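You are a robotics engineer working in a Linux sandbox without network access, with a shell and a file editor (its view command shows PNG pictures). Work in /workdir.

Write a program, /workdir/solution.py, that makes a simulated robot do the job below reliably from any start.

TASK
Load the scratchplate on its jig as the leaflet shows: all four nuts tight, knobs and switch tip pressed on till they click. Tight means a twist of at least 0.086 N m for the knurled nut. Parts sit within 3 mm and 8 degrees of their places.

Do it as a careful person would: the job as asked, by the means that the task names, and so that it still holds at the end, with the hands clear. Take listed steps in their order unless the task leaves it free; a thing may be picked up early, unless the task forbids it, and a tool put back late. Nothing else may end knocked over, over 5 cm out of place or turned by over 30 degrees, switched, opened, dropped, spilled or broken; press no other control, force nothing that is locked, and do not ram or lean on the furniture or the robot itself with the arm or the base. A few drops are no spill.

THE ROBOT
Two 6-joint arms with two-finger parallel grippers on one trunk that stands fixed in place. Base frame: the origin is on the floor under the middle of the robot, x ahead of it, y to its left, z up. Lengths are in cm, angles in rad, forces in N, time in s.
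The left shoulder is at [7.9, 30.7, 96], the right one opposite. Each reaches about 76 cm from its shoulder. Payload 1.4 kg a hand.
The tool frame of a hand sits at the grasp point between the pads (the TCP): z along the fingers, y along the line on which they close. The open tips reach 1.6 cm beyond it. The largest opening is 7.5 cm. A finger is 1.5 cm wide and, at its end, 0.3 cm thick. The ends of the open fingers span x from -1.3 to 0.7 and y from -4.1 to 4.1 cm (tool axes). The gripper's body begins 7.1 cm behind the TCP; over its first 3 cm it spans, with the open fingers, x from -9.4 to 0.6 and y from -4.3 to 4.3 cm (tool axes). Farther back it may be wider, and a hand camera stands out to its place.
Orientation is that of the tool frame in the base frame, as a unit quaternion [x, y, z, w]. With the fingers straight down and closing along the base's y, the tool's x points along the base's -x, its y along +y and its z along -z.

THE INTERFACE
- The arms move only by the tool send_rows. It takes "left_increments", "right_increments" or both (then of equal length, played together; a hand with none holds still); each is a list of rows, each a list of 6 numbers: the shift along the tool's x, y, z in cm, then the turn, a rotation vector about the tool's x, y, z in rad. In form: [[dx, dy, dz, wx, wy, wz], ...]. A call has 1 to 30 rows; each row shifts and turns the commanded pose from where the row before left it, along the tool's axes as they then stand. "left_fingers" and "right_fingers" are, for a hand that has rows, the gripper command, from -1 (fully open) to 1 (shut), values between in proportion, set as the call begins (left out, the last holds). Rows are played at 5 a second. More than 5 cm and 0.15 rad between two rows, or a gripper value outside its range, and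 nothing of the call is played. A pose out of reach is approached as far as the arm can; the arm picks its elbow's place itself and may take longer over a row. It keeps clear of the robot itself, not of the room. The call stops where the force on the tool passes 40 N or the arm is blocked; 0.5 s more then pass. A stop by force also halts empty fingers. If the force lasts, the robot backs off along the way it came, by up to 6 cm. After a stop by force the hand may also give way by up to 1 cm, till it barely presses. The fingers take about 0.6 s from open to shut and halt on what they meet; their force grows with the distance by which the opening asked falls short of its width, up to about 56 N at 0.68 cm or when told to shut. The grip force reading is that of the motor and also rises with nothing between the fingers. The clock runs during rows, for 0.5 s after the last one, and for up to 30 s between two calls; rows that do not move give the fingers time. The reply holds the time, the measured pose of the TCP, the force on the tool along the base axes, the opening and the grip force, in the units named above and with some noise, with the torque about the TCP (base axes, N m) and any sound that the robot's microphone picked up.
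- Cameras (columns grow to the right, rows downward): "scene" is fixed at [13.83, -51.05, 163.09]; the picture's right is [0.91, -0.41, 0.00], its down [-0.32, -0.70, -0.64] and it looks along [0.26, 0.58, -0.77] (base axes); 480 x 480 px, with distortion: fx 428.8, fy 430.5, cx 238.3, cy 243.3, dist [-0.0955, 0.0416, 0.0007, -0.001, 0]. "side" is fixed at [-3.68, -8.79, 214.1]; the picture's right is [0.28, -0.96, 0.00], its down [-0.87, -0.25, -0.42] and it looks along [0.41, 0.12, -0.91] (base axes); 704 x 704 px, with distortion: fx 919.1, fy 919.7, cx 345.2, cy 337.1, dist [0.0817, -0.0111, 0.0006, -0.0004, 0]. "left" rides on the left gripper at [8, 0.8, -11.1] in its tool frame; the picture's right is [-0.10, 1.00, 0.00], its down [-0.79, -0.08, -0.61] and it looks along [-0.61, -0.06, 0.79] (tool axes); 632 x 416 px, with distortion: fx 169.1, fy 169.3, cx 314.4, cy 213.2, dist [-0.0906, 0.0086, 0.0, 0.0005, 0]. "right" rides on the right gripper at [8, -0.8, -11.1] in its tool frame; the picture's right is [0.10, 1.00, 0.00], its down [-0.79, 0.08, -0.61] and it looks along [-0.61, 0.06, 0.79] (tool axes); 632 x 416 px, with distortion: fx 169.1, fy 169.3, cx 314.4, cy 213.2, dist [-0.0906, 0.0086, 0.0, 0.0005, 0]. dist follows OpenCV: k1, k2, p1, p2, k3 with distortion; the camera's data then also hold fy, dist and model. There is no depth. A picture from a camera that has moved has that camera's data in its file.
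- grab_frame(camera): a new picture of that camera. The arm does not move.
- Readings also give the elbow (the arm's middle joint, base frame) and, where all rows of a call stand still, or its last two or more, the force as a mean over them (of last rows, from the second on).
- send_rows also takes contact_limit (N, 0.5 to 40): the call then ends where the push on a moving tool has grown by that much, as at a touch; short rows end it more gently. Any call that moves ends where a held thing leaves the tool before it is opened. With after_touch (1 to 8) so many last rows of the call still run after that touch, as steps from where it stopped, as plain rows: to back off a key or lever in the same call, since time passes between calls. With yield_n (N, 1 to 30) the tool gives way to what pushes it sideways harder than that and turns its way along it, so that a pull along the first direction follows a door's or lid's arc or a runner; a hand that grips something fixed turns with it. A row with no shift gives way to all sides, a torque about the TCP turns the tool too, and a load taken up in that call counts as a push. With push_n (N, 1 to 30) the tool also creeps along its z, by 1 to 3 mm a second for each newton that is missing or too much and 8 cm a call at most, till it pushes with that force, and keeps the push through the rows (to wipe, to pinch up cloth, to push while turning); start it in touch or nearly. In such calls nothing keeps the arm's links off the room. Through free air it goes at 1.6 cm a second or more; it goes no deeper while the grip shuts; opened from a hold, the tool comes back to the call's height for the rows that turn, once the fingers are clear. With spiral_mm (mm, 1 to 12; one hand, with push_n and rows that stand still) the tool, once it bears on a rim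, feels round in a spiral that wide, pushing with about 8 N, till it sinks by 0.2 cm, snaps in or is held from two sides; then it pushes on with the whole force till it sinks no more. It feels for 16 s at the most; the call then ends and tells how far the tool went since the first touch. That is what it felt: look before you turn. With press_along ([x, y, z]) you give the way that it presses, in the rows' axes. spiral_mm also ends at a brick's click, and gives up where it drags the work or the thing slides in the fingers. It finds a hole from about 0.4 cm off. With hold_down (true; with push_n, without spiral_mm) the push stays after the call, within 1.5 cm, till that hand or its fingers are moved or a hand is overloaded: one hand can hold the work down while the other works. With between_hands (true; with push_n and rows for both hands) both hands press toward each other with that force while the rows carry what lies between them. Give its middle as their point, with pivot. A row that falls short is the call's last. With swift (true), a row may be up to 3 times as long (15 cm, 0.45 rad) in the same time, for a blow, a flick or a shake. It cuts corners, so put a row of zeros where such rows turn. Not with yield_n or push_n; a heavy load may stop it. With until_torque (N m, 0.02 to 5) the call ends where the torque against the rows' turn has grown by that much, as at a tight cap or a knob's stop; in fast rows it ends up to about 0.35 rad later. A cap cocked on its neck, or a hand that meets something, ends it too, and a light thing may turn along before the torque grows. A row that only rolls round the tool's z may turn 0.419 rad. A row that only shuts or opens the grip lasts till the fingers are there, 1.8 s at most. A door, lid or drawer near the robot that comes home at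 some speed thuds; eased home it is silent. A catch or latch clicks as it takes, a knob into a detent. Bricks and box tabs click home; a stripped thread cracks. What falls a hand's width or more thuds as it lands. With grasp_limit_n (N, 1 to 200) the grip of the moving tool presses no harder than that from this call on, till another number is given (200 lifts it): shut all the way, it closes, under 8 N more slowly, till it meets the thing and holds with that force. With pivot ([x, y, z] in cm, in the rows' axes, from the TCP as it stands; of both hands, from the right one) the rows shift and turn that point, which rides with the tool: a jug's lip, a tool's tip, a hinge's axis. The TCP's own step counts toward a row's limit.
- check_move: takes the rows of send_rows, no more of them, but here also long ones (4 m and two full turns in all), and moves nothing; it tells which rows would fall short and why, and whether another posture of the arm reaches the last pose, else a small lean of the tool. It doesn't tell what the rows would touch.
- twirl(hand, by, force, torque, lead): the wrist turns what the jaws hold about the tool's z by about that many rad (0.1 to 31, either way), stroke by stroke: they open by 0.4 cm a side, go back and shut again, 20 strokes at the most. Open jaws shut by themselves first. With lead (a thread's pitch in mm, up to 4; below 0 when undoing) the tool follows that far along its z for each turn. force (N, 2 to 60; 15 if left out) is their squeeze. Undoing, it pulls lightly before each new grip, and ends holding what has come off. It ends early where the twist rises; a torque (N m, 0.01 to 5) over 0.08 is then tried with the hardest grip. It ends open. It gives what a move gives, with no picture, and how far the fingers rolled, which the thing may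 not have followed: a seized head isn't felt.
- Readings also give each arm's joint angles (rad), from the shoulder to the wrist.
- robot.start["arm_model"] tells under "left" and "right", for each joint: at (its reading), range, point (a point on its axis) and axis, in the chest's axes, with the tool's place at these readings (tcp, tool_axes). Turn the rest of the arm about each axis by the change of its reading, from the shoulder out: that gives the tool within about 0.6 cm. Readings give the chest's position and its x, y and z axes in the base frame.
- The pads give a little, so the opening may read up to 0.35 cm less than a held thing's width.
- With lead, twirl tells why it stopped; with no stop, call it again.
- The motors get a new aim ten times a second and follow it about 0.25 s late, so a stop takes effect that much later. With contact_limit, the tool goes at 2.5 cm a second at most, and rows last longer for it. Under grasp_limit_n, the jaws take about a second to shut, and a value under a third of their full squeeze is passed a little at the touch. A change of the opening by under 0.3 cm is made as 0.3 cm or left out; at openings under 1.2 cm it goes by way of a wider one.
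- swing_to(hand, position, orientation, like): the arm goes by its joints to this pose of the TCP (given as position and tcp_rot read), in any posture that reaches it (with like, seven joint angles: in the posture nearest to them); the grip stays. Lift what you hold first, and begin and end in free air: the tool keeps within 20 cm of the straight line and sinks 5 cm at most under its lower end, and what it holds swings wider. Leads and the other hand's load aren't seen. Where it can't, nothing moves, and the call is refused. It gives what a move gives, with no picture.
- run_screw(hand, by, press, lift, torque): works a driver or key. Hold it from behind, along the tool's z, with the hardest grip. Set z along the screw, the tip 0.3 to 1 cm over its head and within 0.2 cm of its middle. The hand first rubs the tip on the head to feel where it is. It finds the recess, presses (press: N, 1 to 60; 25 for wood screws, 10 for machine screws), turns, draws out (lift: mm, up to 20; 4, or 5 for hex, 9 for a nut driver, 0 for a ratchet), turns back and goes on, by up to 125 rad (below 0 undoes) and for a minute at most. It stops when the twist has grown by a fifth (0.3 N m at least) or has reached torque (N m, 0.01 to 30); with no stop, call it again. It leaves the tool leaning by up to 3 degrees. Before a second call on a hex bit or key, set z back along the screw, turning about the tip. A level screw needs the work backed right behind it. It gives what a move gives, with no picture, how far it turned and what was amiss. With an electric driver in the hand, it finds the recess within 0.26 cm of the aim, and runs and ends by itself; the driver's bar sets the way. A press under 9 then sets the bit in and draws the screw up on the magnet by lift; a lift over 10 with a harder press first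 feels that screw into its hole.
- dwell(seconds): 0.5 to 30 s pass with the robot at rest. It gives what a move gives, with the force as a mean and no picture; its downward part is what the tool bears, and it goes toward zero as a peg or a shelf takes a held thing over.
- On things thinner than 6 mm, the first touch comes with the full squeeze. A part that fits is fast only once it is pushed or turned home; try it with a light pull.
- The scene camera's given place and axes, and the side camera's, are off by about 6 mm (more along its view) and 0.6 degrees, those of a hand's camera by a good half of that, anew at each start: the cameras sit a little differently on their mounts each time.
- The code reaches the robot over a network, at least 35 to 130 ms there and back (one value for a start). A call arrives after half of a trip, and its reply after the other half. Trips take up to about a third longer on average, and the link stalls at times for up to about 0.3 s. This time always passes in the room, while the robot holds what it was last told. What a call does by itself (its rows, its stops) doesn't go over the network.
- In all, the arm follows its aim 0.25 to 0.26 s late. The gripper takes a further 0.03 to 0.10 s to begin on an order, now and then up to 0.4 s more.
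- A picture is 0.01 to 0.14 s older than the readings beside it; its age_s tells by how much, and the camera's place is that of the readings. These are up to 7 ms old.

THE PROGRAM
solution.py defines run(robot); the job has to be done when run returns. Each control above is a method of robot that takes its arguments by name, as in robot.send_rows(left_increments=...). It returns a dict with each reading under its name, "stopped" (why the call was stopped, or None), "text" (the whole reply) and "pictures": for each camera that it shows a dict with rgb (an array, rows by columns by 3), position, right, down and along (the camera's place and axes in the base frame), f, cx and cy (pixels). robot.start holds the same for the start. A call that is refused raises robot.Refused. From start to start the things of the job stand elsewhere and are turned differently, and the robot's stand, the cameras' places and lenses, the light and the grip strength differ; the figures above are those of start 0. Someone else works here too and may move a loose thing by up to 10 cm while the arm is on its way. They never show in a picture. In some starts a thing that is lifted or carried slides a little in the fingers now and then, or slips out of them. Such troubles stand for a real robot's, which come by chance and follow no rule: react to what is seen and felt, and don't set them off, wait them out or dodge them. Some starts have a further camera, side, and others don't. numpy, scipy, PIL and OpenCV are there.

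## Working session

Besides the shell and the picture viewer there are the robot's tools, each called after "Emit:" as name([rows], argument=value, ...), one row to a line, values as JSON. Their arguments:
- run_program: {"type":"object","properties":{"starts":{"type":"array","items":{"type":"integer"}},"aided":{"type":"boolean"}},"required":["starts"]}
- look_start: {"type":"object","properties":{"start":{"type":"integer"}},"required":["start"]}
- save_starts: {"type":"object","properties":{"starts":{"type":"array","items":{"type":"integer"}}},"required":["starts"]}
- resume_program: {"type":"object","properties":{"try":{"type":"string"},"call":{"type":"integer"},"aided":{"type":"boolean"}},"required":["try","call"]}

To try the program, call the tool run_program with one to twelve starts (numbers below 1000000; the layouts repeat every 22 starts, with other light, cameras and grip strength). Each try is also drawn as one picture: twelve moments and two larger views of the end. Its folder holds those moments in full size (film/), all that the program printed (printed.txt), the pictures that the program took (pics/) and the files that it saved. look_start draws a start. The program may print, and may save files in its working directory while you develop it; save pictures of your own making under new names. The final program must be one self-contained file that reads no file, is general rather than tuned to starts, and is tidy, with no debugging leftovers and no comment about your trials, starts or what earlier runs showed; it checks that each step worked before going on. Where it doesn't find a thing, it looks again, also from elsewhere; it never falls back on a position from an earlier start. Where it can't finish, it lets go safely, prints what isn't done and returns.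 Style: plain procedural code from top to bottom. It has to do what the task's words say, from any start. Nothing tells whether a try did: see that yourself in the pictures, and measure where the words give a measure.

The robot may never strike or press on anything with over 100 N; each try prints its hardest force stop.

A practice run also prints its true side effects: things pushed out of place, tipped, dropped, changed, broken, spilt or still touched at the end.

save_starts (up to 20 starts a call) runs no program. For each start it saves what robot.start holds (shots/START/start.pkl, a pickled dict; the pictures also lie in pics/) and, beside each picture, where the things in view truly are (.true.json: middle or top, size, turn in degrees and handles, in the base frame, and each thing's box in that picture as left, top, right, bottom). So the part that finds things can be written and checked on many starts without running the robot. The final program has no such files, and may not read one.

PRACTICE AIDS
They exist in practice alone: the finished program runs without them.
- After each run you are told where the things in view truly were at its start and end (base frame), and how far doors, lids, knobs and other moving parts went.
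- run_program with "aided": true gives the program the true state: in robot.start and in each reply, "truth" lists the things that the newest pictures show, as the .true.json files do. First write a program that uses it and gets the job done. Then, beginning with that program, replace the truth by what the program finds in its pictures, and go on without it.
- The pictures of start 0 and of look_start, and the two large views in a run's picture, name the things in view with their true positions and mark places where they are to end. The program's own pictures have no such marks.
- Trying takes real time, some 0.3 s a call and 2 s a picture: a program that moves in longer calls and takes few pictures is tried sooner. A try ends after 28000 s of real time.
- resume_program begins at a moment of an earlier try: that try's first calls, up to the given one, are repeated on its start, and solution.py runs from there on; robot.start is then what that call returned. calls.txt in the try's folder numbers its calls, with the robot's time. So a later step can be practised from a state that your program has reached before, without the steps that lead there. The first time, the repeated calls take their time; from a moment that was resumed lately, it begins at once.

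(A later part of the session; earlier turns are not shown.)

```bash
cd /workdir; cat src/b_see.py
```

```text
# ---------------------------------------------------------------- pictures

EDGE_BLEED = 0.2


def project(view, points):
    """Pixels of points given in the camera's frame."""
    k1, k2, p1, p2 = view["dist"][:4]
    depth = np.maximum(points[..., 2], 1e-3)
    x, y = points[..., 0] / depth, points[..., 1] / depth
    r2 = np.minimum(x * x + y * y, 12)
    gain = 1 + k1 * r2 + k2 * r2 * r2
    return np.stack([(x * gain + 2 * p1 * x * y + p2 * (r2 + 2 * x * x)) * view["f"] + view["cx"],
                     (y * gain + p1 * (r2 + 2 * y * y) + 2 * p2 * x * y) * view["fy"] + view["cy"]], -1)


def pixels(view, points):
    """Pixels of bench points."""
    return project(view, apply(inv(view["pose"]), points))


def in_frame(view, spots, border=4):
    height, width = view["rgb"].shape[:2]
    return ((spots[..., 0] > border) & (spots[..., 0] < width - 1 - border)
            & (spots[..., 1] > border) & (spots[..., 1] < height - 1 - border))


def sample(image, spots, method=cv2.INTER_CUBIC):
    grid = np.clip(spots, -1e4, 1e4).astype(np.float32).reshape(len(spots), -1, 2)
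    values = cv2.remap(image, grid, None, method, borderMode=cv2.BORDER_REPLICATE)
    return values.reshape(spots.shape[:-1] + image.shape[2:])


def make_view(picture):
    view = {key: picture[key] for key in ("rgb", "f", "cx", "cy")}
    view["fy"] = picture.get("fy", picture["f"])
    view["dist"] = np.array(picture.get("dist", np.zeros(5)), float)
    view["soft"] = cv2.GaussianBlur(picture["rgb"].astype(np.float32), (0, 0), 0.7)
    u, _, v = np.linalg.svd(np.array([picture["right"], picture["down"], picture["along"]]).T)
    view["given"] = shift(picture["position"])
    view["given"][:3, :3] = u @ v
    view["pose"] = inv(state["bench"]) @ view["given"]
    view["hidden"] = np.zeros(picture["rgb"].shape[:2], np.uint8)
    return view


def find_edges(image, spots, normals, span):
    """The steepest fall of brightness along each normal: its place and its steepness."""
    steps = np.arange(-span - 1, span + 1.01, 0.5)
    profile = sample(image, spots[:, None] + steps[None, :, None] * normals[:, None])
    fall, steps = profile[:, :-2] - profile[:, 2:], steps[1:-1]
    best = np.clip(np.argmax(fall * np.exp(-0.3 * (steps / span) ** 2), 1), 1, len(steps) - 2)
    before, peak, after = (fall[np.arange(len(best)), best + k] for k in (-1, 0, 1))
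    offset = steps[best] + 0.5 * np.clip(0.5 * (before - after) / np.minimum(before - 2 * peak + after, -1e-6), -1, 1)
    return spots + offset[:, None] * normals, np.where(abs(offset) < span, peak, 0)


def edge_normals(view, pose, points, along, outward):
    """Pixels of edge points and the picture's normals there, pointing the outward way."""
    spots = project(view, apply(pose, points))
    tangent = project(view, apply(pose, points + 0.01 * along)) - spots
    normals = tangent[:, ::-1] * [1, -1] / (np.linalg.norm(tangent, axis=1, keepdims=True) + 1e-12)
    side = ((project(view, apply(pose, points + 0.01 * outward)) - spots) * normals).sum(1)
    return spots, normals * np.sign(side)[:, None]


# ------------------------------------------------------------- own fingers

FINGER_EDGES = [((-0.49, 0.0, 1.57), (-1.88, 0.0, -0.03), 8, (0, -1, 0)),
                ((-1.88, 0.0, -0.03), (-5.13, 0.24, -3.59), 6, (0, -1, 0)),
                ((0.64, 0.28, 1.6), (0.64, 0.76, -1.16), 8, (0, 1, 0)),
                ((0.64, 0.76, -1.16), (0.66, 2.28, -4.84), 16, (0, 1, 0)),
                ((0.6, 0.0, 1.58), (-0.49, 0.0, 1.57), 2, (0, -1, 0)),
                ((0.6, 0.1, 1.59), (0.63, 0.18, 1.59), 1, (0, 0, 1))]
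FINGER_BLOCKS = [[(0.62, 0, 1.6), (0.62, 0.28, 1.6), (-0.5, 0, 1.6), (0.64, 0.76, -1.16), (0.64, 0, -1.16),
                  (-2.9, 0.07, -1.16)],
                 [(0.64, 0.76, -1.16), (0.64, 0, -1.16), (-2.9, 0.07, -1.16), (0.66, 2.3, -4.84),
                  (0.66, 2.6, -6.7), (-7.5, 0.3, -6.0), (-7.5, 2.6, -7.0)]]
BODY_BLOCKS = [[(x, y, z) for x, z in ((0.7, -6.6), (-9.4, -7), (0.9, -10.4)) for y in (-4.9, 4.9)],
               [(x, y, z) for x in (-7.5, -1.0) for y in (-3.0, 3.0) for z in (-10, -15)]]


def on_finger(points, side, opening):
    return np.asarray(points, float) * [1, side, 1] + [0, side * opening / 2, 0]


def fit_mount(hand, view, opening):
    """Refine where the camera sits on the hand from the outline of the empty fingers."""
    arm = state[hand]
    points, along, outward = [], [], []
    for side in (1, -1):
        for start, end, count, way in FINGER_EDGES:
            start, end = on_finger([start, end], side, opening)
            for share in (np.arange(count) + 0.8) / (count + 0.6):
                points.append(start + share * (end - start))
                along.append(end - start)
                outward.append(np.multiply(way, [1, side, 1]))
    points, along, outward = np.array(points), np.array(along), np.array(outward)
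    grey = view["soft"].mean(2)
    spread = np.array([0.25, 0.25, 0.35, 0.004, 0.004, 0.004])
    offset = to_six(inv(CAMERA_MOUNT[hand]) @ arm["mount"])
    for span in (3, 2) if len(arm["finger_edges"]) > 2 else (10, 7, 5, 3, 2):
        spots, normals = edge_normals(view, inv(arm["mount"]), points, along, outward)
        found, steep = find_edges(-grey, spots, normals, span)
        good = (steep > 5) & (sample(grey, found - 1.6 * normals) < 80)
        edges = arm["finger_edges"] + [(points[good], found[good], normals[good])]
        known, seen, ways = (np.vstack(column) for column in zip(*edges))

        def misses(six):
            spots = project(view, apply(inv(CAMERA_MOUNT[hand] @ to_pose(six)), known))
            return ((spots - seen) * ways).sum(1) - EDGE_BLEED

        for _ in range(3):
            miss, slope = jacobian(misses, offset)
            weight = 4 / (1 + (miss / max(0.3, span / 5)) ** 2) / np.sqrt(len(edges))
            offset = offset - np.linalg.solve(slope.T @ (weight[:, None] * slope) + np.diag(spread ** -2),
                                              slope.T @ (weight * miss) + offset / spread ** 2)
        arm["mount"] = CAMERA_MOUNT[hand] @ to_pose(offset)
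    arm["finger_edges"] = edges


def hand_mask(hand, view, opening):
    """Pixels that the hand itself covers."""
    mask = np.zeros(view["rgb"].shape[:2], np.uint8)
    blocks = [on_finger(block, side, opening) for block in FINGER_BLOCKS for side in (1, -1)] + BODY_BLOCKS
    for block in blocks:
        spots = project(view, apply(inv(state[hand]["mount"]), block))
        cv2.fillConvexPoly(mask, cv2.convexHull(np.round(spots * 16).astype(np.int32)), 1, shift=4)
    return cv2.dilate(mask, np.ones((3, 3), np.uint8))


# ----------------------------------------------------------------- the jig

SLOTS = [(2.5, 7.6), (2.5, 2.0), (2.5, -3.6)]
STUDS = [(-4.8, 4.8), (-4.8, 0.0), (-4.8, -4.8), (-3.6, -9.5)]


def oblong(length, width, radius=0.0, middle=(0, 0), count=5):
    """Outline of a rectangle with round corners, anticlockwise."""
    outline = []
    for k, (sx, sy) in enumerate(((1, 1), (-1, 1), (-1, -1), (1, -1))):
        for angle in (k + np.linspace(0, 1, count if radius else 1)) * np.pi / 2:
            point = (sx * (length / 2 - radius) + radius * np.cos(angle), sy * (width / 2 - radius) + radius * np.sin(angle))
            if not outline or min(norm(np.subtract(point, outline[i])) for i in (0, -1)) > 1e-6:
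                outline.append(point)
    return np.array(outline) + middle


def disc(diameter, middle=(0, 0), count=24):
    angles = np.arange(count) * 2 * np.pi / count
    return np.c_[np.cos(angles), np.sin(angles)] * diameter / 2 + middle


def pot_pocket(middle):
    angles = np.linspace(-1.78, 1.78, 15)
    return np.vstack([np.c_[np.cos(angles), np.sin(angles)] * 1.235, [(-1.945, 0.845), (-1.945, -0.845)]]) + middle


JIG_OUTLINE = oblong(18.0, 26.6, 0.86)
POCKETS = ([oblong(8.44, 2.49, 1.245, slot, 7) for slot in SLOTS]
           + [oblong(1.7, 1.9, 0, STUDS[0]), pot_pocket(STUDS[1]), pot_pocket(STUDS[2]), oblong(2.48, 1.99, 0, STUDS[3])])


def edge_points(outline, height, spacing, sign=1):
    """Points, tangents and outward normals along an anticlockwise outline."""
    rows = []
    for start, end in zip(outline, np.roll(outline, -1, 0)):
        length = norm(end - start)
        dx, dy = (end - start) / length
        count = max(1, int(round(length / spacing)))
        for share in (np.arange(count) + 0.75) / (count + 0.5):
            rows.append([[*(start + share * (end - start)), height], [dx, dy, 0], [sign * dy, -sign * dx, 0]])
    return np.array(rows)


JIG_EDGES = np.vstack([edge_points(JIG_OUTLINE, JIG_TOP, 0.55)]
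                      + [edge_points(pocket, JIG_TOP, 0.45, -1) for pocket in POCKETS])


def track_jig(view, pose, spans, spread, edges=JIG_EDGES):
    """Camera pose from the jig's edges: the pose, its information matrix, the edges that agree and that show."""
    points, along, outward = edges.transpose(1, 0, 2)
    red, warmth = view["soft"][..., 0].copy(), view["soft"][..., 0] - view["soft"][..., 2]
    hidden = cv2.dilate(view["hidden"], np.ones((5, 5), np.uint8))
    offset = np.zeros(6)
    for span in spans:
        into = inv(pose @ to_pose(offset))
        spots, normals = edge_normals(view, into, points, along, outward)
        found, steep = find_edges(red, spots, normals, span)
        inside = sample(red, found - 2 * normals)
        usable = (apply(into, points)[:, 2] > 1) & in_frame(view, spots) & (sample(hidden, spots, cv2.INTER_NEAREST) == 0)
        good = usable & (steep > 6) & (sample(warmth, found - 2 * normals) > 0.27 * inside)
        if good.sum() < 25:
            return pose, np.zeros((6, 6)), 0, int(usable.sum())

        def misses(six):
            spots = project(view, apply(inv(pose @ to_pose(six)), points[good]))
            return ((spots - found[good]) * normals[good]).sum(1) + EDGE_BLEED

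        for _ in range(3):
            miss, slope = jacobian(misses, offset)
            weight = 4 / (1 + (miss / max(0.3, span / 6)) ** 2)
            information = slope.T @ (weight[:, None] * slope)
            offset = offset - np.linalg.solve(information + np.diag(spread ** -2),
                                              slope.T @ (weight * miss) + offset / spread ** 2)
    return pose @ to_pose(offset), information, int((abs(miss) < 0.7).sum()), int(usable.sum())


def catch_jig(view, pose, edges=JIG_EDGES):
    """Like track_jig, but from a camera pose that may be several degrees off."""
    points, _, outward = edges.transpose(1, 0, 2)
    soft = cv2.GaussianBlur(view["soft"], (0, 0), 1.4)
    woodiness = np.clip(soft[..., 0] - soft[..., 2], 0, None) * soft[..., 0]
    sides = np.stack([apply(inv(pose), points + k * outward) for k in (-0.5, 0.5)])
    scores = []
    for a in np.linspace(-0.16, 0.16, 19):
        for b in np.linspace(-0.16, 0.16, 19):
            for c in (-0.08, 0.0, 0.08):
                values = sample(woodiness, project(view, apply(to_pose([0, 0, 0, a, b, c]), sides)), cv2.INTER_LINEAR)
                scores.append(((values[0] - values[1]).sum(), (a, b, c)))
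    spread = np.array([3, 3, 3, 0.2, 0.2, 0.2])
    fits = [track_jig(view, pose @ inv(to_pose([0, 0, 0, *angles])), (12, 8, 6, 4, 3, 2, 2), spread, edges)
            for _, angles in sorted(scores, reverse=True)[:4]]
    return max(fits, key=lambda fit: fit[2])


def look(hand, steady=True):
    """A picture of a hand's camera, with its bench pose and that of the tool. steady: the hand touches nothing."""
    arm = state[hand]
    if arm["hurried"]:
        state["reply"], arm["hurried"] = state["robot"].dwell(seconds=0.5), False
    view = make_view(state["robot"].grab_frame(camera=hand)["pictures"][hand])
    view["hand"], view["opening"] = hand, reading(hand, "gripper_width")
    if arm["held"] is None and view["opening"] > 4.5 and len(arm["finger_edges"]) < 10:
        fit_mount(hand, view, view["opening"])
    view["mount"], view["hidden"] = arm["mount"], hand_mask(hand, view, view["opening"])
    view["read"] = view["given"] @ inv(CAMERA_MOUNT[hand])
    view["read"][:3, 3] = reading(hand, "position")
    view["pose"] = true_pose(hand, view["read"]) @ arm["mount"]
    locate(view, steady)
    return view


def locate(view, steady):
    """Correct a view's pose by the jig, where that shows, and teach the arm from it."""
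    hand, arm = view["hand"], state[view["hand"]]
    carry(hand, view["pose"] @ inv(arm["mount"]))
    shown = np.ones(len(JIG_EDGES), bool)
    for planes in solids(state["parts"]):
        shown &= ~behind(JIG_EDGES[:, 0], view["pose"][:3, 3], planes, -0.15)
    if len(arm["sights"]) < 3:
        pose, information, agreeing, usable = catch_jig(view, view["pose"], JIG_EDGES[shown])
    else:
        spread = np.array([0.15, 0.15, 0.15, 0.006, 0.006, 0.006]) * (1 if len(arm["sights"]) > 7 else 4)
        pose, information, agreeing, usable = track_jig(view, view["pose"], (5, 3, 2, 2), spread, JIG_EDGES[shown])
    view["fixed"], view["agree"] = agreeing > max(40 if arm["sights"] else 90, 0.65 * usable), (agreeing, usable)
    if view["fixed"]:
        view["pose"] = pose
        if steady:
            cover = inv(information + np.eye(6)) + np.diag(np.array([0.05, 0.05, 0.05, 0.0015, 0.0015, 0.0015]) ** 2)
            arm["sights"].append((view["read"], pose, np.linalg.cholesky(inv(cover)).T))
            calibrate(hand)
        arm["drift"] = arm["drift"] @ inv(true_pose(hand, view["read"])) @ pose @ inv(arm["mount"])
    view["tool"] = view["pose"] @ inv(arm["mount"])
    carry(hand, view["tool"])


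def from_above(view, height, xs, ys):
    """The picture laid out on a level plane, rows along x, and where it is valid."""
    grid = np.stack([*np.meshgrid(xs, ys, indexing="ij"), np.full((len(xs), len(ys)), height)], -1)
    points = apply(inv(view["pose"]), grid)
    spots = project(view, points)
    valid = (points[..., 2] > 1) & in_frame(view, spots, 1) & (sample(view["hidden"], spots, cv2.INTER_NEAREST) == 0)
    return sample(view["soft"], spots, cv2.INTER_LINEAR), valid


def jig_guesses(view):
    """Scored places (x, y, yaw) where the view shows something like the jig."""
    cell = 0.5
    xs, ys = np.arange(5, 105, cell), np.arange(-70, 90, cell)
    image, valid = from_above(view, JIG_TOP, xs, ys)
    wood = ((image[..., 0] > 1.45 * image[..., 2]) & (image[..., 0] > 1.03 * image[..., 1])
            & (image[..., 1] > 0.68 * image[..., 0]) & (image[..., 0] > 100))
    evidence = np.where(valid, np.where(wood, 1.0, -1.0), 0).astype(np.float32)
    guesses = []
    for yaw in np.arange(-np.pi, np.pi, rad(6)):
        stencil = np.zeros((81, 81), np.float32)
        for outlines, value in (([oblong(22, 30.6, 2)], -1.2), ([JIG_OUTLINE], 1), (POCKETS, -3)):
            for outline in outlines:
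                spots = outline @ turn(2, yaw)[:2, :2].T / cell + 40
                cv2.fillConvexPoly(stencil, np.round(spots[:, ::-1] * 16).astype(np.int32), value, shift=4)
        scores = cv2.filter2D(evidence, -1, stencil - 0.15 * (stencil > 0), borderType=cv2.BORDER_CONSTANT)
        i, j = np.unravel_index(np.argmax(scores), scores.shape)
        guesses.append((float(scores[i, j]), xs[i], ys[j], yaw))
    return sorted(guesses, reverse=True)[:2]


def set_bench(pose):
    aims = {hand: read_pose(hand, state[hand]["aim"]) for hand in SIDE}
    state["bench"] = pose
    for hand in SIDE:
        state[hand]["aim"] = true_pose(hand, aims[hand])


def find_jig():
    """Set the bench frame: guess from all cameras, confirm with the left hand's."""
    robot, level = state["robot"], shift(0, 0, BENCH_HEIGHT)
    fixed = [name for name in robot.start["pictures"] if name not in SIDE]
    for corner, heading in (((40, 26, 19), 0.0), ((34, 20, 20), -0.35), ((32, 28, 20), 0.45), ((46, 18, 20), -0.2)):
        set_bench(level)
        move("left", hand_pose(corner, heading, 0.35), rest=3)
        views = [make_view(robot.grab_frame(camera=name)["pictures"][name]) for name in fixed]
        view = make_view(robot.grab_frame(camera="left")["pictures"]["left"])
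        fit_mount("left", view, reading("left", "gripper_width"))
        view["hidden"] = hand_mask("left", view, reading("left", "gripper_width"))
        for _, x, y, yaw in sorted(sum((jig_guesses(one) for one in views + [view]), []), reverse=True):
            bench = level @ flat(x, y, yaw)
            pose, _, agreeing, usable = catch_jig(view, inv(bench) @ view["given"])
            if agreeing > max(150, 0.55 * usable):
                for one in views:
                    seen, _, count, _ = track_jig(one, inv(bench) @ one["given"], (4, 3, 2, 2),
                                                  np.array([1, 1, 1, 0.03, 0.03, 0.05]))
                    if count > 200:
                        found = one["given"] @ inv(seen)
                        bench = level @ flat(found[0, 3], found[1, 3], yaw_of(found))
                set_bench(bench)
                return
    raise Trouble("the jig was not found")
```

```bash
cd /workdir; cat src/c_parts.py
```

```text
# ------------------------------------------------------------------- parts

def prism(outline, bottom, top, sharp=False):
    """An upright convex solid: its bounding planes and points along its edges."""
    rim = edge_points(outline, 0.0, 0.3)
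    sides = np.roll(outline, -1, 0) - outline
    normals = np.c_[sides[:, 1], -sides[:, 0]] / np.linalg.norm(sides, axis=1, keepdims=True)
    planes = np.vstack([np.c_[normals, np.zeros(len(normals)), -(normals * outline).sum(1)],
                        [[0, 0, 1, -top], [0, 0, -1, bottom]]])
    return dict(outline=outline, bottom=bottom, top=top, rim=rim, planes=planes, sharp=sharp)


def stadium(length, width):
    return oblong(length, width, width / 2, count=6)


def rod(diameter, bottom, top):
    return prism(disc(diameter, count=max(12, int(diameter * 11))), bottom, top)


def box(length, width, bottom, top, middle=(0, 0)):
    return prism(oblong(length, width, 0, middle), bottom, top, True)


SHAPES = {
    "pickup": [prism(stadium(8.36, 2.42), 0, 0.12), prism(stadium(6.47, 1.26), 0.12, 1.7),
               prism(stadium(6.6, 1.39), 1.7, 1.85)],
    "cap": [prism(stadium(6.98, 1.84), 0, 1.82)],
    "switch": [box(1.53, 1.76, 0, 2.53), rod(0.87, 2.53, 3.32), rod(0.38, 3.32, 4.93)],
    "pot": [rod(2.38, 0, 1.3), box(0.9, 1.56, 0, 1.18, (-1.44, 0)), rod(0.86, 1.3, 2.23), rod(0.59, 2.23, 3.63)],
    "jack": [box(2.35, 1.85, 0, 2.18), rod(0.91, 2.18, 3.07)],
    "nut": [rod(1.52, 0, 0.38), rod(0.98, 0.37, 0.38)],
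    "knob": [rod(1.9, 0, 1.43)],
    "tip": [rod(0.72, 0, 1.15), rod(0.6, 1.15, 1.35), rod(0.36, 1.35, 1.5)],
    "strip": [box(19.3, 2.8, 0, 0.3)],
}


PLATE_OUTLINE = np.array([
    (6.95, 11.4), (6.4, 11.52), (5.7, 11.45), (5.25, 11.22), (4.45, 10.6), (2.95, 10.2), (1.75, 10.13), (-1.2, 10.13),
    (-2.3, 10.28), (-3.65, 10.68), (-4.5, 11.22), (-5.5, 12.12), (-6.2, 12.48), (-6.7, 12.56), (-7.35, 12.44),
    (-7.76, 12.2), (-8.03, 11.8), (-8.13, 11.2), (-7.72, 8.9), (-7.52, 6.5), (-7.52, -5.05), (-7.33, -7.0),
    (-6.9, -8.85), (-6.55, -9.9), (-5.85, -10.9), (-4.95, -11.58), (-4.0, -11.92), (-3.3, -11.98), (-2.2, -11.82),
    (-1.63, -11.52), (-1.2, -10.9), (-0.48, -8.45), (0.08, -7.24), (0.55, -6.9), (1.45, -6.58), (2.05, -6.48),
    (7.0, -6.37), (7.5, -6.18), (7.88, -5.77), (8.13, -4.5), (8.12, -0.7), (7.78, 9.45), (7.6, 10.75), (7.35, 11.12)])
PLATE_HOLES = [stadium(7.1, 1.92) + slot for slot in SLOTS] + [disc(1.0, stud, 12) for stud in STUDS]
PLATE_THICKNESS = 0.2
SHAPES["plate"] = np.vstack([edge_points(PLATE_OUTLINE, PLATE_THICKNESS * 0.75, 0.6)]
                            + [edge_points(hole, PLATE_THICKNESS * 0.75, 0.35, -1) for hole in PLATE_HOLES])


PLATE_BODIES = [prism(piece[ConvexHull(piece).vertices], 0, PLATE_THICKNESS)
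                for piece in (PLATE_OUTLINE[PLATE_OUTLINE[:, 1] > -7.3], PLATE_OUTLINE[19:33])]
JIG_BODY = prism(JIG_OUTLINE, 0, JIG_TOP)


def moved_planes(planes, pose):
    return planes @ inv(pose)


def hull_planes(points):
    return np.unique(ConvexHull(points).equations.round(5), axis=0)


def behind(points, eye, planes, margin=0.03):
    """Which points a convex solid hides from the eye."""
    start, end = points @ planes[:, :3].T + planes[:, 3] + margin, planes[:, :3] @ eye + planes[:, 3] + margin
    share = start / np.where(abs(start - end) < 1e-9, 1e-9, start - end)
    enter = np.where(start > 0, np.where(end > 0, 2, share), 0).max(1)
    leave = np.where((start <= 0) & (end > 0), share, 1).min(1)
    return enter < leave


def seen_edges(shape, eye):
    """Points, tangents and outward normals of a shape's edges that show from an eye, in its frame."""
    rows = []
    for solid in shape:
        rim = solid["rim"]
        facing = ((eye - rim[:, 0]) * rim[:, 2]).sum(1) > 0
        for height, way in ((solid["top"], 1), (solid["bottom"], -1)):
            edge = rim[facing | (way * (eye[2] - height) > 0)].copy()
            edge[:, 0, 2] = height
            rows.append(edge)
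        front = solid["planes"][:-2] @ np.append(eye, 1) > 0
        count = max(1, int((solid["top"] - solid["bottom"]) / 0.25))
        heights = solid["bottom"] + (np.arange(count) + 1) / (count + 1) * (solid["top"] - solid["bottom"])
        for k in np.flatnonzero((front != np.roll(front, 1)) | (front & solid["sharp"])):
            outward = solid["planes"][k, :3] + solid["planes"][:-2][k - 1, :3]
            rows.append([[[*solid["outline"][k], z], [0, 0, 1], outward] for z in heights])
    rows = np.vstack(rows)
    for solid in shape if len(shape) > 1 else ():
        rows = rows[~behind(rows[:, 0], eye, solid["planes"])]
    return rows


def hand_solids(view):
    """The hand's own solids in a view, as planes in the bench frame."""
    tool = view["pose"] @ inv(view["mount"])
    blocks = [on_finger(block, side, view["opening"]) for block in FINGER_BLOCKS for side in (1, -1)]
    return [moved_planes(hull_planes(block), tool) for block in blocks + BODY_BLOCKS]


def shown_edges(view, shape, pose, others=()):
    """Edges of a shape at a bench pose that neither the hand nor other solids hide in a view."""
    eye = view["pose"][:3, 3]
    rows = shape if isinstance(shape, np.ndarray) else seen_edges(shape, apply(inv(pose), eye))
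    points = apply(pose, rows[:, 0])
    if "solids" not in view:
        view["solids"] = hand_solids(view)
    keep = in_frame(view, pixels(view, points)) & (apply(inv(view["pose"]), points)[:, 2] > 1)
    for planes in view["solids"]:
        keep &= ~behind(points, eye, planes, -0.1)
    for planes in others:
        keep &= ~behind(points, eye, planes)
    return rows[keep]


def contrast(view):
    """The picture with its dark tones spread, and the local direction of its edges."""
    if "tones" not in view:
        view["tones"] = 110 * np.log(view["soft"] + 25)
        across, down = (cv2.Sobel(view["tones"], -1, *order) / 8 for order in ((1, 0), (0, 1)))
        grain = np.dstack([(across ** 2 - down ** 2).mean(2), 2 * (across * down).mean(2), (across ** 2 + down ** 2).mean(2)])
        grain = cv2.GaussianBlur(grain, (0, 0), 0.6)
        view["grain"] = grain[..., :2] / (grain[..., 2:] + 16)
    return view["tones"], view["grain"]


def edge_agreement(view, spots, normals):
    """From -1 to 1 for each spot: how well an edge of the picture runs across the normal there."""
    grain = sample(contrast(view)[1], spots, cv2.INTER_LINEAR)
    return grain[..., 0] * (normals[:, 0] ** 2 - normals[:, 1] ** 2) + grain[..., 1] * 2 * normals[:, 0] * normals[:, 1]


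def search_pose(views, shape, poses, others=()):
    """The best of many poses, all near the middle one, by the edges in the views."""
    middle, total, count = poses[len(poses) // 2], np.zeros(len(poses)), 0
    for view in views:
        rows = shown_edges(view, shape, middle, others)
        if len(rows) > 5:
            into = inv(view["pose"]) @ poses
            normals = edge_normals(view, into[len(poses) // 2], *rows.transpose(1, 0, 2))[1]
            spots = project(view, np.einsum("kij,nj->kni", into[:, :3, :3], rows[:, 0]) + into[:, None, :3, 3])
            total += edge_agreement(view, spots, normals).sum(1)
            count += len(rows)
    return poses[np.argmax(total)], total.max() / (count + 10)


def nearest_edges(view, spots, normals, span):
    """The strongest change of colour along each normal: how far off it is, and its strength."""
    steps = np.arange(-span - 1, span + 1.01, 0.5)
    along = normals[:, ::-1] * [1, -1]
    line = spots[:, None] + steps[None, :, None] * normals[:, None]
    profile = sum(sample(contrast(view)[0], line + k * along[:, None]) for k in (-0.7, 0.7)) / 2
    change, steps = profile[:, 2:] - profile[:, :-2], steps[1:-1]
    strength = np.sqrt((change ** 2).mean(2))
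    peaks = (strength[:, 1:-1] >= strength[:, :-2]) & (strength[:, 1:-1] >= strength[:, 2:])
    best = 1 + np.argmax(peaks * np.minimum(strength[:, 1:-1], 25) * np.exp(-(steps[1:-1] / span) ** 2), 1)
    before, peak, after = (strength[np.arange(len(best)), best + k] for k in (-1, 0, 1))
    offset = steps[best] + 0.5 * np.clip(0.5 * (before - after) / np.minimum(before - 2 * peak + after, -1e-6), -1, 1)
    rise = change[np.arange(len(best)), best].mean(1)
    return offset + PART_BLEED * np.tanh(rise / 20), np.where(peaks.any(1), peak, 0)


PART_BLEED = 0.33


def fit_pose(views, shape, pose, spread, others=(), frame=None, spans=(2.5, 2, 1.5, 1.5)):
    """Refine a shape's pose by its edges. spread: how far it may be off, along and about the frame's axes."""
    frame = pose if frame is None else frame
    spread, offset = np.maximum(spread, 1e-4), np.zeros(6)

    def placed(six):
        return frame @ to_pose(six) @ inv(frame) @ pose

    for span in spans:
        found = []
        for view in views:
            rows = shown_edges(view, shape, placed(offset), others)
            if len(rows) > 5:
                spots, normals = edge_normals(view, inv(view["pose"]) @ placed(offset), *rows.transpose(1, 0, 2))
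                away, strength = nearest_edges(view, spots, normals, span)
                found.append((view, rows[:, 0], spots + away[:, None] * normals, normals, strength))
        if not found:
            return pose, 0.0
        trust = np.concatenate([np.clip((strength - 2.5) / 8, 0, 1) for *_, strength in found])

        def misses(six):
            return np.concatenate([((pixels(view, apply(placed(six), points)) - seen) * normals).sum(1)
                                   for view, points, seen, normals, _ in found])

        for _ in range(2):
            miss, slope = jacobian(misses, offset)
            weight = 2 * trust / (1 + (miss / (span / 3.5)) ** 2)
            offset = offset - np.linalg.solve(slope.T @ (weight[:, None] * slope) + np.diag(spread ** -2),
                                              slope.T @ (weight * miss) + offset / spread ** 2)
    return placed(offset), float((trust * (abs(miss) < 0.6)).sum() / (len(miss) + 5))


# ------------------------------------------------------------ finding them

def tints(view):
    """Lightness, redness and blueness of each pixel, as logarithms, against the green bench top."""
    if "tints" not in view:
        logs = np.log(view["soft"] + 6)
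        values = np.dstack([logs.mean(2), logs[..., 0] - logs[..., 1], logs[..., 2] - logs[..., 1]])
        green = values[(view["hidden"] == 0) & (values[..., 1] + values[..., 2] < -0.2) & (values[..., 1] < -0.02)]
        view["tints"] = values - (np.median(green, 0) if len(green) > 500 else np.array([4.6, -0.15, -0.23])).astype(np.float32)
    return view["tints"]


COLOURS = {
    "green": ((0.0, 0.0, 0.0), (0.6, 0.06, 0.06)),
    "cream": ((0.65, 0.24, 0.02), (0.25, 0.06, 0.07)),
    "black": ((-0.9, 0.22, 0.12), (0.5, 0.07, 0.10)),
    "steel": ((0.3, 0.22, 0.08), (0.45, 0.06, 0.09)),
    "brass": ((-0.1, 0.43, -0.55), (0.5, 0.10, 0.25)),
    "shell": ((-0.4, 0.85, -0.28), (0.5, 0.22, 0.25)),
    "coil": ((-1.0, 0.72, -0.55), (0.5, 0.25, 0.35)),
    "wood": ((0.25, 0.40, -0.25), (0.45, 0.06, 0.09)),
    "amber": ((0.0, 0.66, -0.75), (0.5, 0.14, 0.3)),
}


def likeness(values, colours):
    """From 0 to 1: how much tints look like the nearest of some colours."""
    return np.max([np.exp(-0.3 * (((values - COLOURS[name][0]) / COLOURS[name][1]) ** 2).sum(-1))
                   for name in colours.split()], 0)


# What shows of each kind: colours, height, filled outline, holes in it, weight.
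PATCHES = {
    "plate": [("shell", 1.4, PLATE_OUTLINE, PLATE_HOLES, 1.0)],
    "cap": [("cream", 1.8, stadium(7.0, 1.8), [], 1.0)],
    "pickup": [("black coil", 0.3, stadium(8.3, 2.3), [], 0.9), ("steel", 1.9, stadium(6.0, 0.6), [], 0.6)],
    "jack": [("black", 1.9, oblong(2.35, 1.85), [], 0.8), ("steel", 2.8, disc(0.9), [], 0.6)],
    "pot": [("steel", 1.3, disc(2.3), [], 0.8), ("brass", 3.1, disc(0.6), [], 0.5),
            ("brass coil", 1.1, oblong(0.7, 1.5, 0, (-1.55, 0)), [], 0.5)],
    "knob": [("black", 1.3, disc(1.9), [], 1.3)],
    "strip": [("wood brass", 0.3, oblong(19.3, 2.8), [], 1.3)],
    "nut": [("brass", 1.75, disc(1.5), [disc(0.8)], 1.3)],
    "switch": [("steel", 2.55, oblong(1.55, 1.75), [], 0.9), ("steel", 3.2, disc(0.8), [], 0.5)],
    "tip": [("amber", 0.4, oblong(1.5, 0.7), [], 1.3)],
}
COUNTS = {"plate": 1, "cap": 3, "pickup": 3, "jack": 1, "pot": 2, "knob": 2, "strip": 1, "nut": 4, "switch": 1, "tip": 1}
PERIODS = {"plate": 2 * np.pi, "pot": 2 * np.pi, "tip": 2 * np.pi, "knob": 0.0, "nut": 0.0}
ROUND = ("knob", "nut", "tip")
REST_HEIGHTS = {"plate": 1.2, "nut": 1.38, "tip": 0.35}
CELL = 0.2
LYING = turn(1, np.pi / 2) @ shift(0, 0, -0.75)


def resting(kind, x, y, yaw):
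    """Pose of a loose part as it lies about on the bench."""
    return flat(x, y, yaw, REST_HEIGHTS.get(kind, 0.0)) @ (LYING if kind == "tip" else np.eye(4))


def colour_layer(views, colours, height, xs, ys):
    """For a level grid: how much its points look like some colours, in the mean over the views."""
    grid = np.stack([*np.meshgrid(xs, ys, indexing="ij"), np.full((len(xs), len(ys)), height)], -1).astype(np.float32)
    total, weights = 0.0, 2e-5
    for view in views:
        points = apply(inv(view["pose"]), grid)
        spots = project(view, points)
        distance = np.linalg.norm(points, axis=-1)
        valid = (points[..., 2] > 1) & in_frame(view, spots, 2) & (sample(view["hidden"], spots, cv2.INTER_NEAREST) == 0)
        weight = valid * (view["pose"][2, 3] - height) / distance ** 3
        if colours not in view:
            view[colours] = likeness(tints(view), colours).astype(np.float32)
        total, weights = total + weight * sample(view[colours], spots, cv2.INTER_LINEAR), weights + weight
    return (total / weights).astype(np.float32)


def stencil(outline, holes, yaw):
    """Weights that sum the inside of an outline and subtract a band round it."""
    half = int(np.linalg.norm(outline, axis=1).max() / CELL) + 5
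    fine = np.zeros((8 * half + 4,) * 2, np.uint8)
    for shape, value in [(outline, 255)] + [(hole, 0) for hole in holes]:
        spots = (shape @ turn(2, yaw)[:2, :2].T / CELL + half) * 4 + 1.5
        cv2.fillPoly(fine, [np.round(spots[:, ::-1] * 16).astype(np.int32)], value, shift=4)
    band = cv2.dilate(fine, cv2.getStructuringElement(cv2.MORPH_ELLIPSE, (29, 29))) - cv2.dilate(fine, np.ones((5, 5)))
    inside, band = (cv2.resize(mask.astype(np.float32), None, fx=0.25, fy=0.25, interpolation=cv2.INTER_AREA)
                    for mask in (fine, band))
    return inside / inside.sum() - band / band.sum()


def candidates(views, kind, region, count):
    """The places in a region (x from, x to, y from, y to) whose colours look most like a kind."""
    large = kind in ("plate", "strip")
    margin = 14 if large else 5
    xs, ys = (np.arange(low - margin, high + margin, CELL) for low, high in (region[:2], region[2:]))
    layers = [colour_layer(views, colours, height, xs, ys) for colours, height, *_ in PATCHES[kind]]
    yaws = np.arange(0, PERIODS.get(kind, np.pi) + 1e-3, rad(3 if large else 10))
    best, best_yaw = np.full(layers[0].shape, -9.0), np.zeros(layers[0].shape)
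    for yaw in yaws:
        scores = sum(weight * cv2.filter2D(layer, -1, stencil(outline, holes, yaw))
                     for layer, (_, _, outline, holes, weight) in zip(layers, PATCHES[kind]))
        best_yaw[scores > best] = yaw
        best = np.maximum(best, scores)
    edge = int(margin / CELL)
    best[:edge], best[-edge:], best[:, :edge], best[:, -edge:] = -9, -9, -9, -9
    found = []
    for _ in range(count):
        i, j = np.unravel_index(np.argmax(best), best.shape)
        found.append((float(best[i, j]), xs[i], ys[j], best_yaw[i, j]))
        best[max(0, i - 7):i + 8, max(0, j - 7):j + 8] = -9
    return found


def corners(solid):
    return np.vstack([np.c_[solid["outline"], np.full(len(solid["outline"]), z)] for z in (solid["bottom"], solid["top"])])


def bodies(kind):
    return PLATE_BODIES if kind == "plate" else SHAPES[kind]


def solids(parts, but=None):
    """The parts' convex solids as planes in the bench frame."""
    return [moved_planes(solid["planes"], part["pose"]) for part in parts if part is not but
            for solid in bodies(part["kind"])]


def carry(hand, tool):
    """Move the held part along with the tool."""
    part = state[hand]["held"]
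    if part:
        part["pose"] = tool @ part["grip"]


def nearest_views(views, pose, count):
    """The views that show a place best."""
    def worth(view):
        point = apply(inv(view["pose"]), pose[:3, 3] + [0, 0, 1])
        spot = project(view, point)[None]
        clear = point[2] > 1 and in_frame(view, spot, 10)[0] and not sample(view["hidden"], spot, cv2.INTER_NEAREST)[0]
        return clear * view["pose"][2, 3] / norm(point) ** 3
    return [view for view in sorted(views, key=worth, reverse=True)[:count] if worth(view) > 0]


def nudges(pose, reach_by, count, yaws=(0.0,)):
    """Poses on a level grid round one, turned about the upright; the given one is in the middle."""
    steps = np.linspace(-reach_by, reach_by, count)
    x, y, yaw = (grid.ravel() for grid in np.meshgrid(steps, steps, yaws, indexing="ij"))
    return flat(pose[0, 3] + x, pose[1, 3] + y, yaw) @ shift(-pose[0, 3], -pose[1, 3]) @ pose


def colour_match(views, kind, pose):
    """From 0 to 1: how well the views show a kind's colours at a pose."""
    base = pose @ inv(resting(kind, 0, 0, 0))
    matches, weights = [], []
    for colours, height, outline, holes, weight in PATCHES[kind]:
        middle = outline.mean(0)
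        inner = middle + (edge_points(outline, height, 0.4)[:, 0, :2] - middle) * (0.85 if holes else 0.6)
        points = apply(base, np.c_[inner, np.full(len(inner), height)])
        values = []
        for view in views:
            spots = pixels(view, points)
            clear = in_frame(view, spots) & (sample(view["hidden"], spots, cv2.INTER_NEAREST) == 0)
            values += list(likeness(sample(tints(view), spots, cv2.INTER_LINEAR), colours)[clear])
        matches.append(np.mean(values) if values else 0.0)
        weights.append(weight)
    return float(np.average(matches, weights=weights))


LEVEL = np.array([0.2, 0.2, 0.0, 0.0, 0.0, 0.06])


def pin_down(views, kind, pose, reach_by=0.4, others=(), any_yaw=False):
    """Best pose of a resting part near a guess, and how well its edges and its colours fit."""
    period = PERIODS.get(kind, np.pi)
    yaws = np.linspace(-0.12, 0.12, 7) * (0.4 if kind in ("plate", "strip") else 1) if period else (0.0,)
    about = shift(pose[:3, 3])
    fits = []
    for yaw in np.arange(0, period - 0.01, np.pi if kind == "tip" else np.pi / 12) if any_yaw and period else (0.0,):
        guess = about @ turn(2, yaw) @ inv(about) @ pose
        found, edges = search_pose(views, SHAPES[kind], nudges(guess, reach_by, 2 * int(reach_by / 0.1) + 1, yaws), others)
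        fits.append((edges + 0.6 * colour_match(views, kind, found), edges, found))
    _, edges, found = max(fits, key=lambda fit: fit[0])
    found, _ = fit_pose(views, SHAPES[kind], found, LEVEL * [1, 1, 1, 1, 1, period > 0], others, shift(found[:3, 3]))
    return found, edges, colour_match(views, kind, found)


def overlap(kind, pose, part):
    """Whether a kind at a pose would stand where another part is."""
    points = apply(inv(part["pose"]) @ pose, [corners(solid).mean(0) for solid in bodies(kind)])
    return any((points @ solid["planes"][:-2, :3].T + solid["planes"][:-2, 3]).max(1).min() < 0.3
               for solid in bodies(part["kind"]))


def along_strip(views, strip):
    """The places on the strip whose edges look most like a nut."""
    found = []
    for x in np.arange(-9.0, 9.1, 0.6):
        guess = resting("nut", *apply(strip["pose"], [x, 0, 0])[:2], 0.0)
        pose, edges = search_pose(nearest_views(views, guess, 5), SHAPES["nut"], nudges(guess, 0.3, 7))
        found.append((edges, pose[0, 3], pose[1, 3], 0.0))
    return sorted(found, reverse=True)


def identify(views, kind, known, region):
    """Likely loose parts of a kind that are not among the known ones, with their scores, the best first."""
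    strips = [part for part in known if part["kind"] == "strip"]
    if kind == "nut":
        guesses = sum((along_strip(views, strip) for strip in strips), [])
        known = [part for part in known if part["kind"] != "strip"]
    else:
        guesses = candidates(views, kind, region, COUNTS[kind] + 5)
    found = []
    for score, x, y, yaw in guesses:
        pose = resting(kind, x, y, yaw)
        if score > 0.15 and not any(overlap(kind, pose, part) for part in known + [one for _, one in found]):
            near = nearest_views(views, pose, 5)
            pose, edges, match = pin_down(near, kind, pose, 0.4, [JIG_BODY["planes"]], kind in ("pot", "jack", "switch", "tip"))
            found.append((score + edges + match, dict(kind=kind, pose=pose, placed=False, marks=(score, edges, match))))
    return sorted(found, key=lambda one: -one[0])
```

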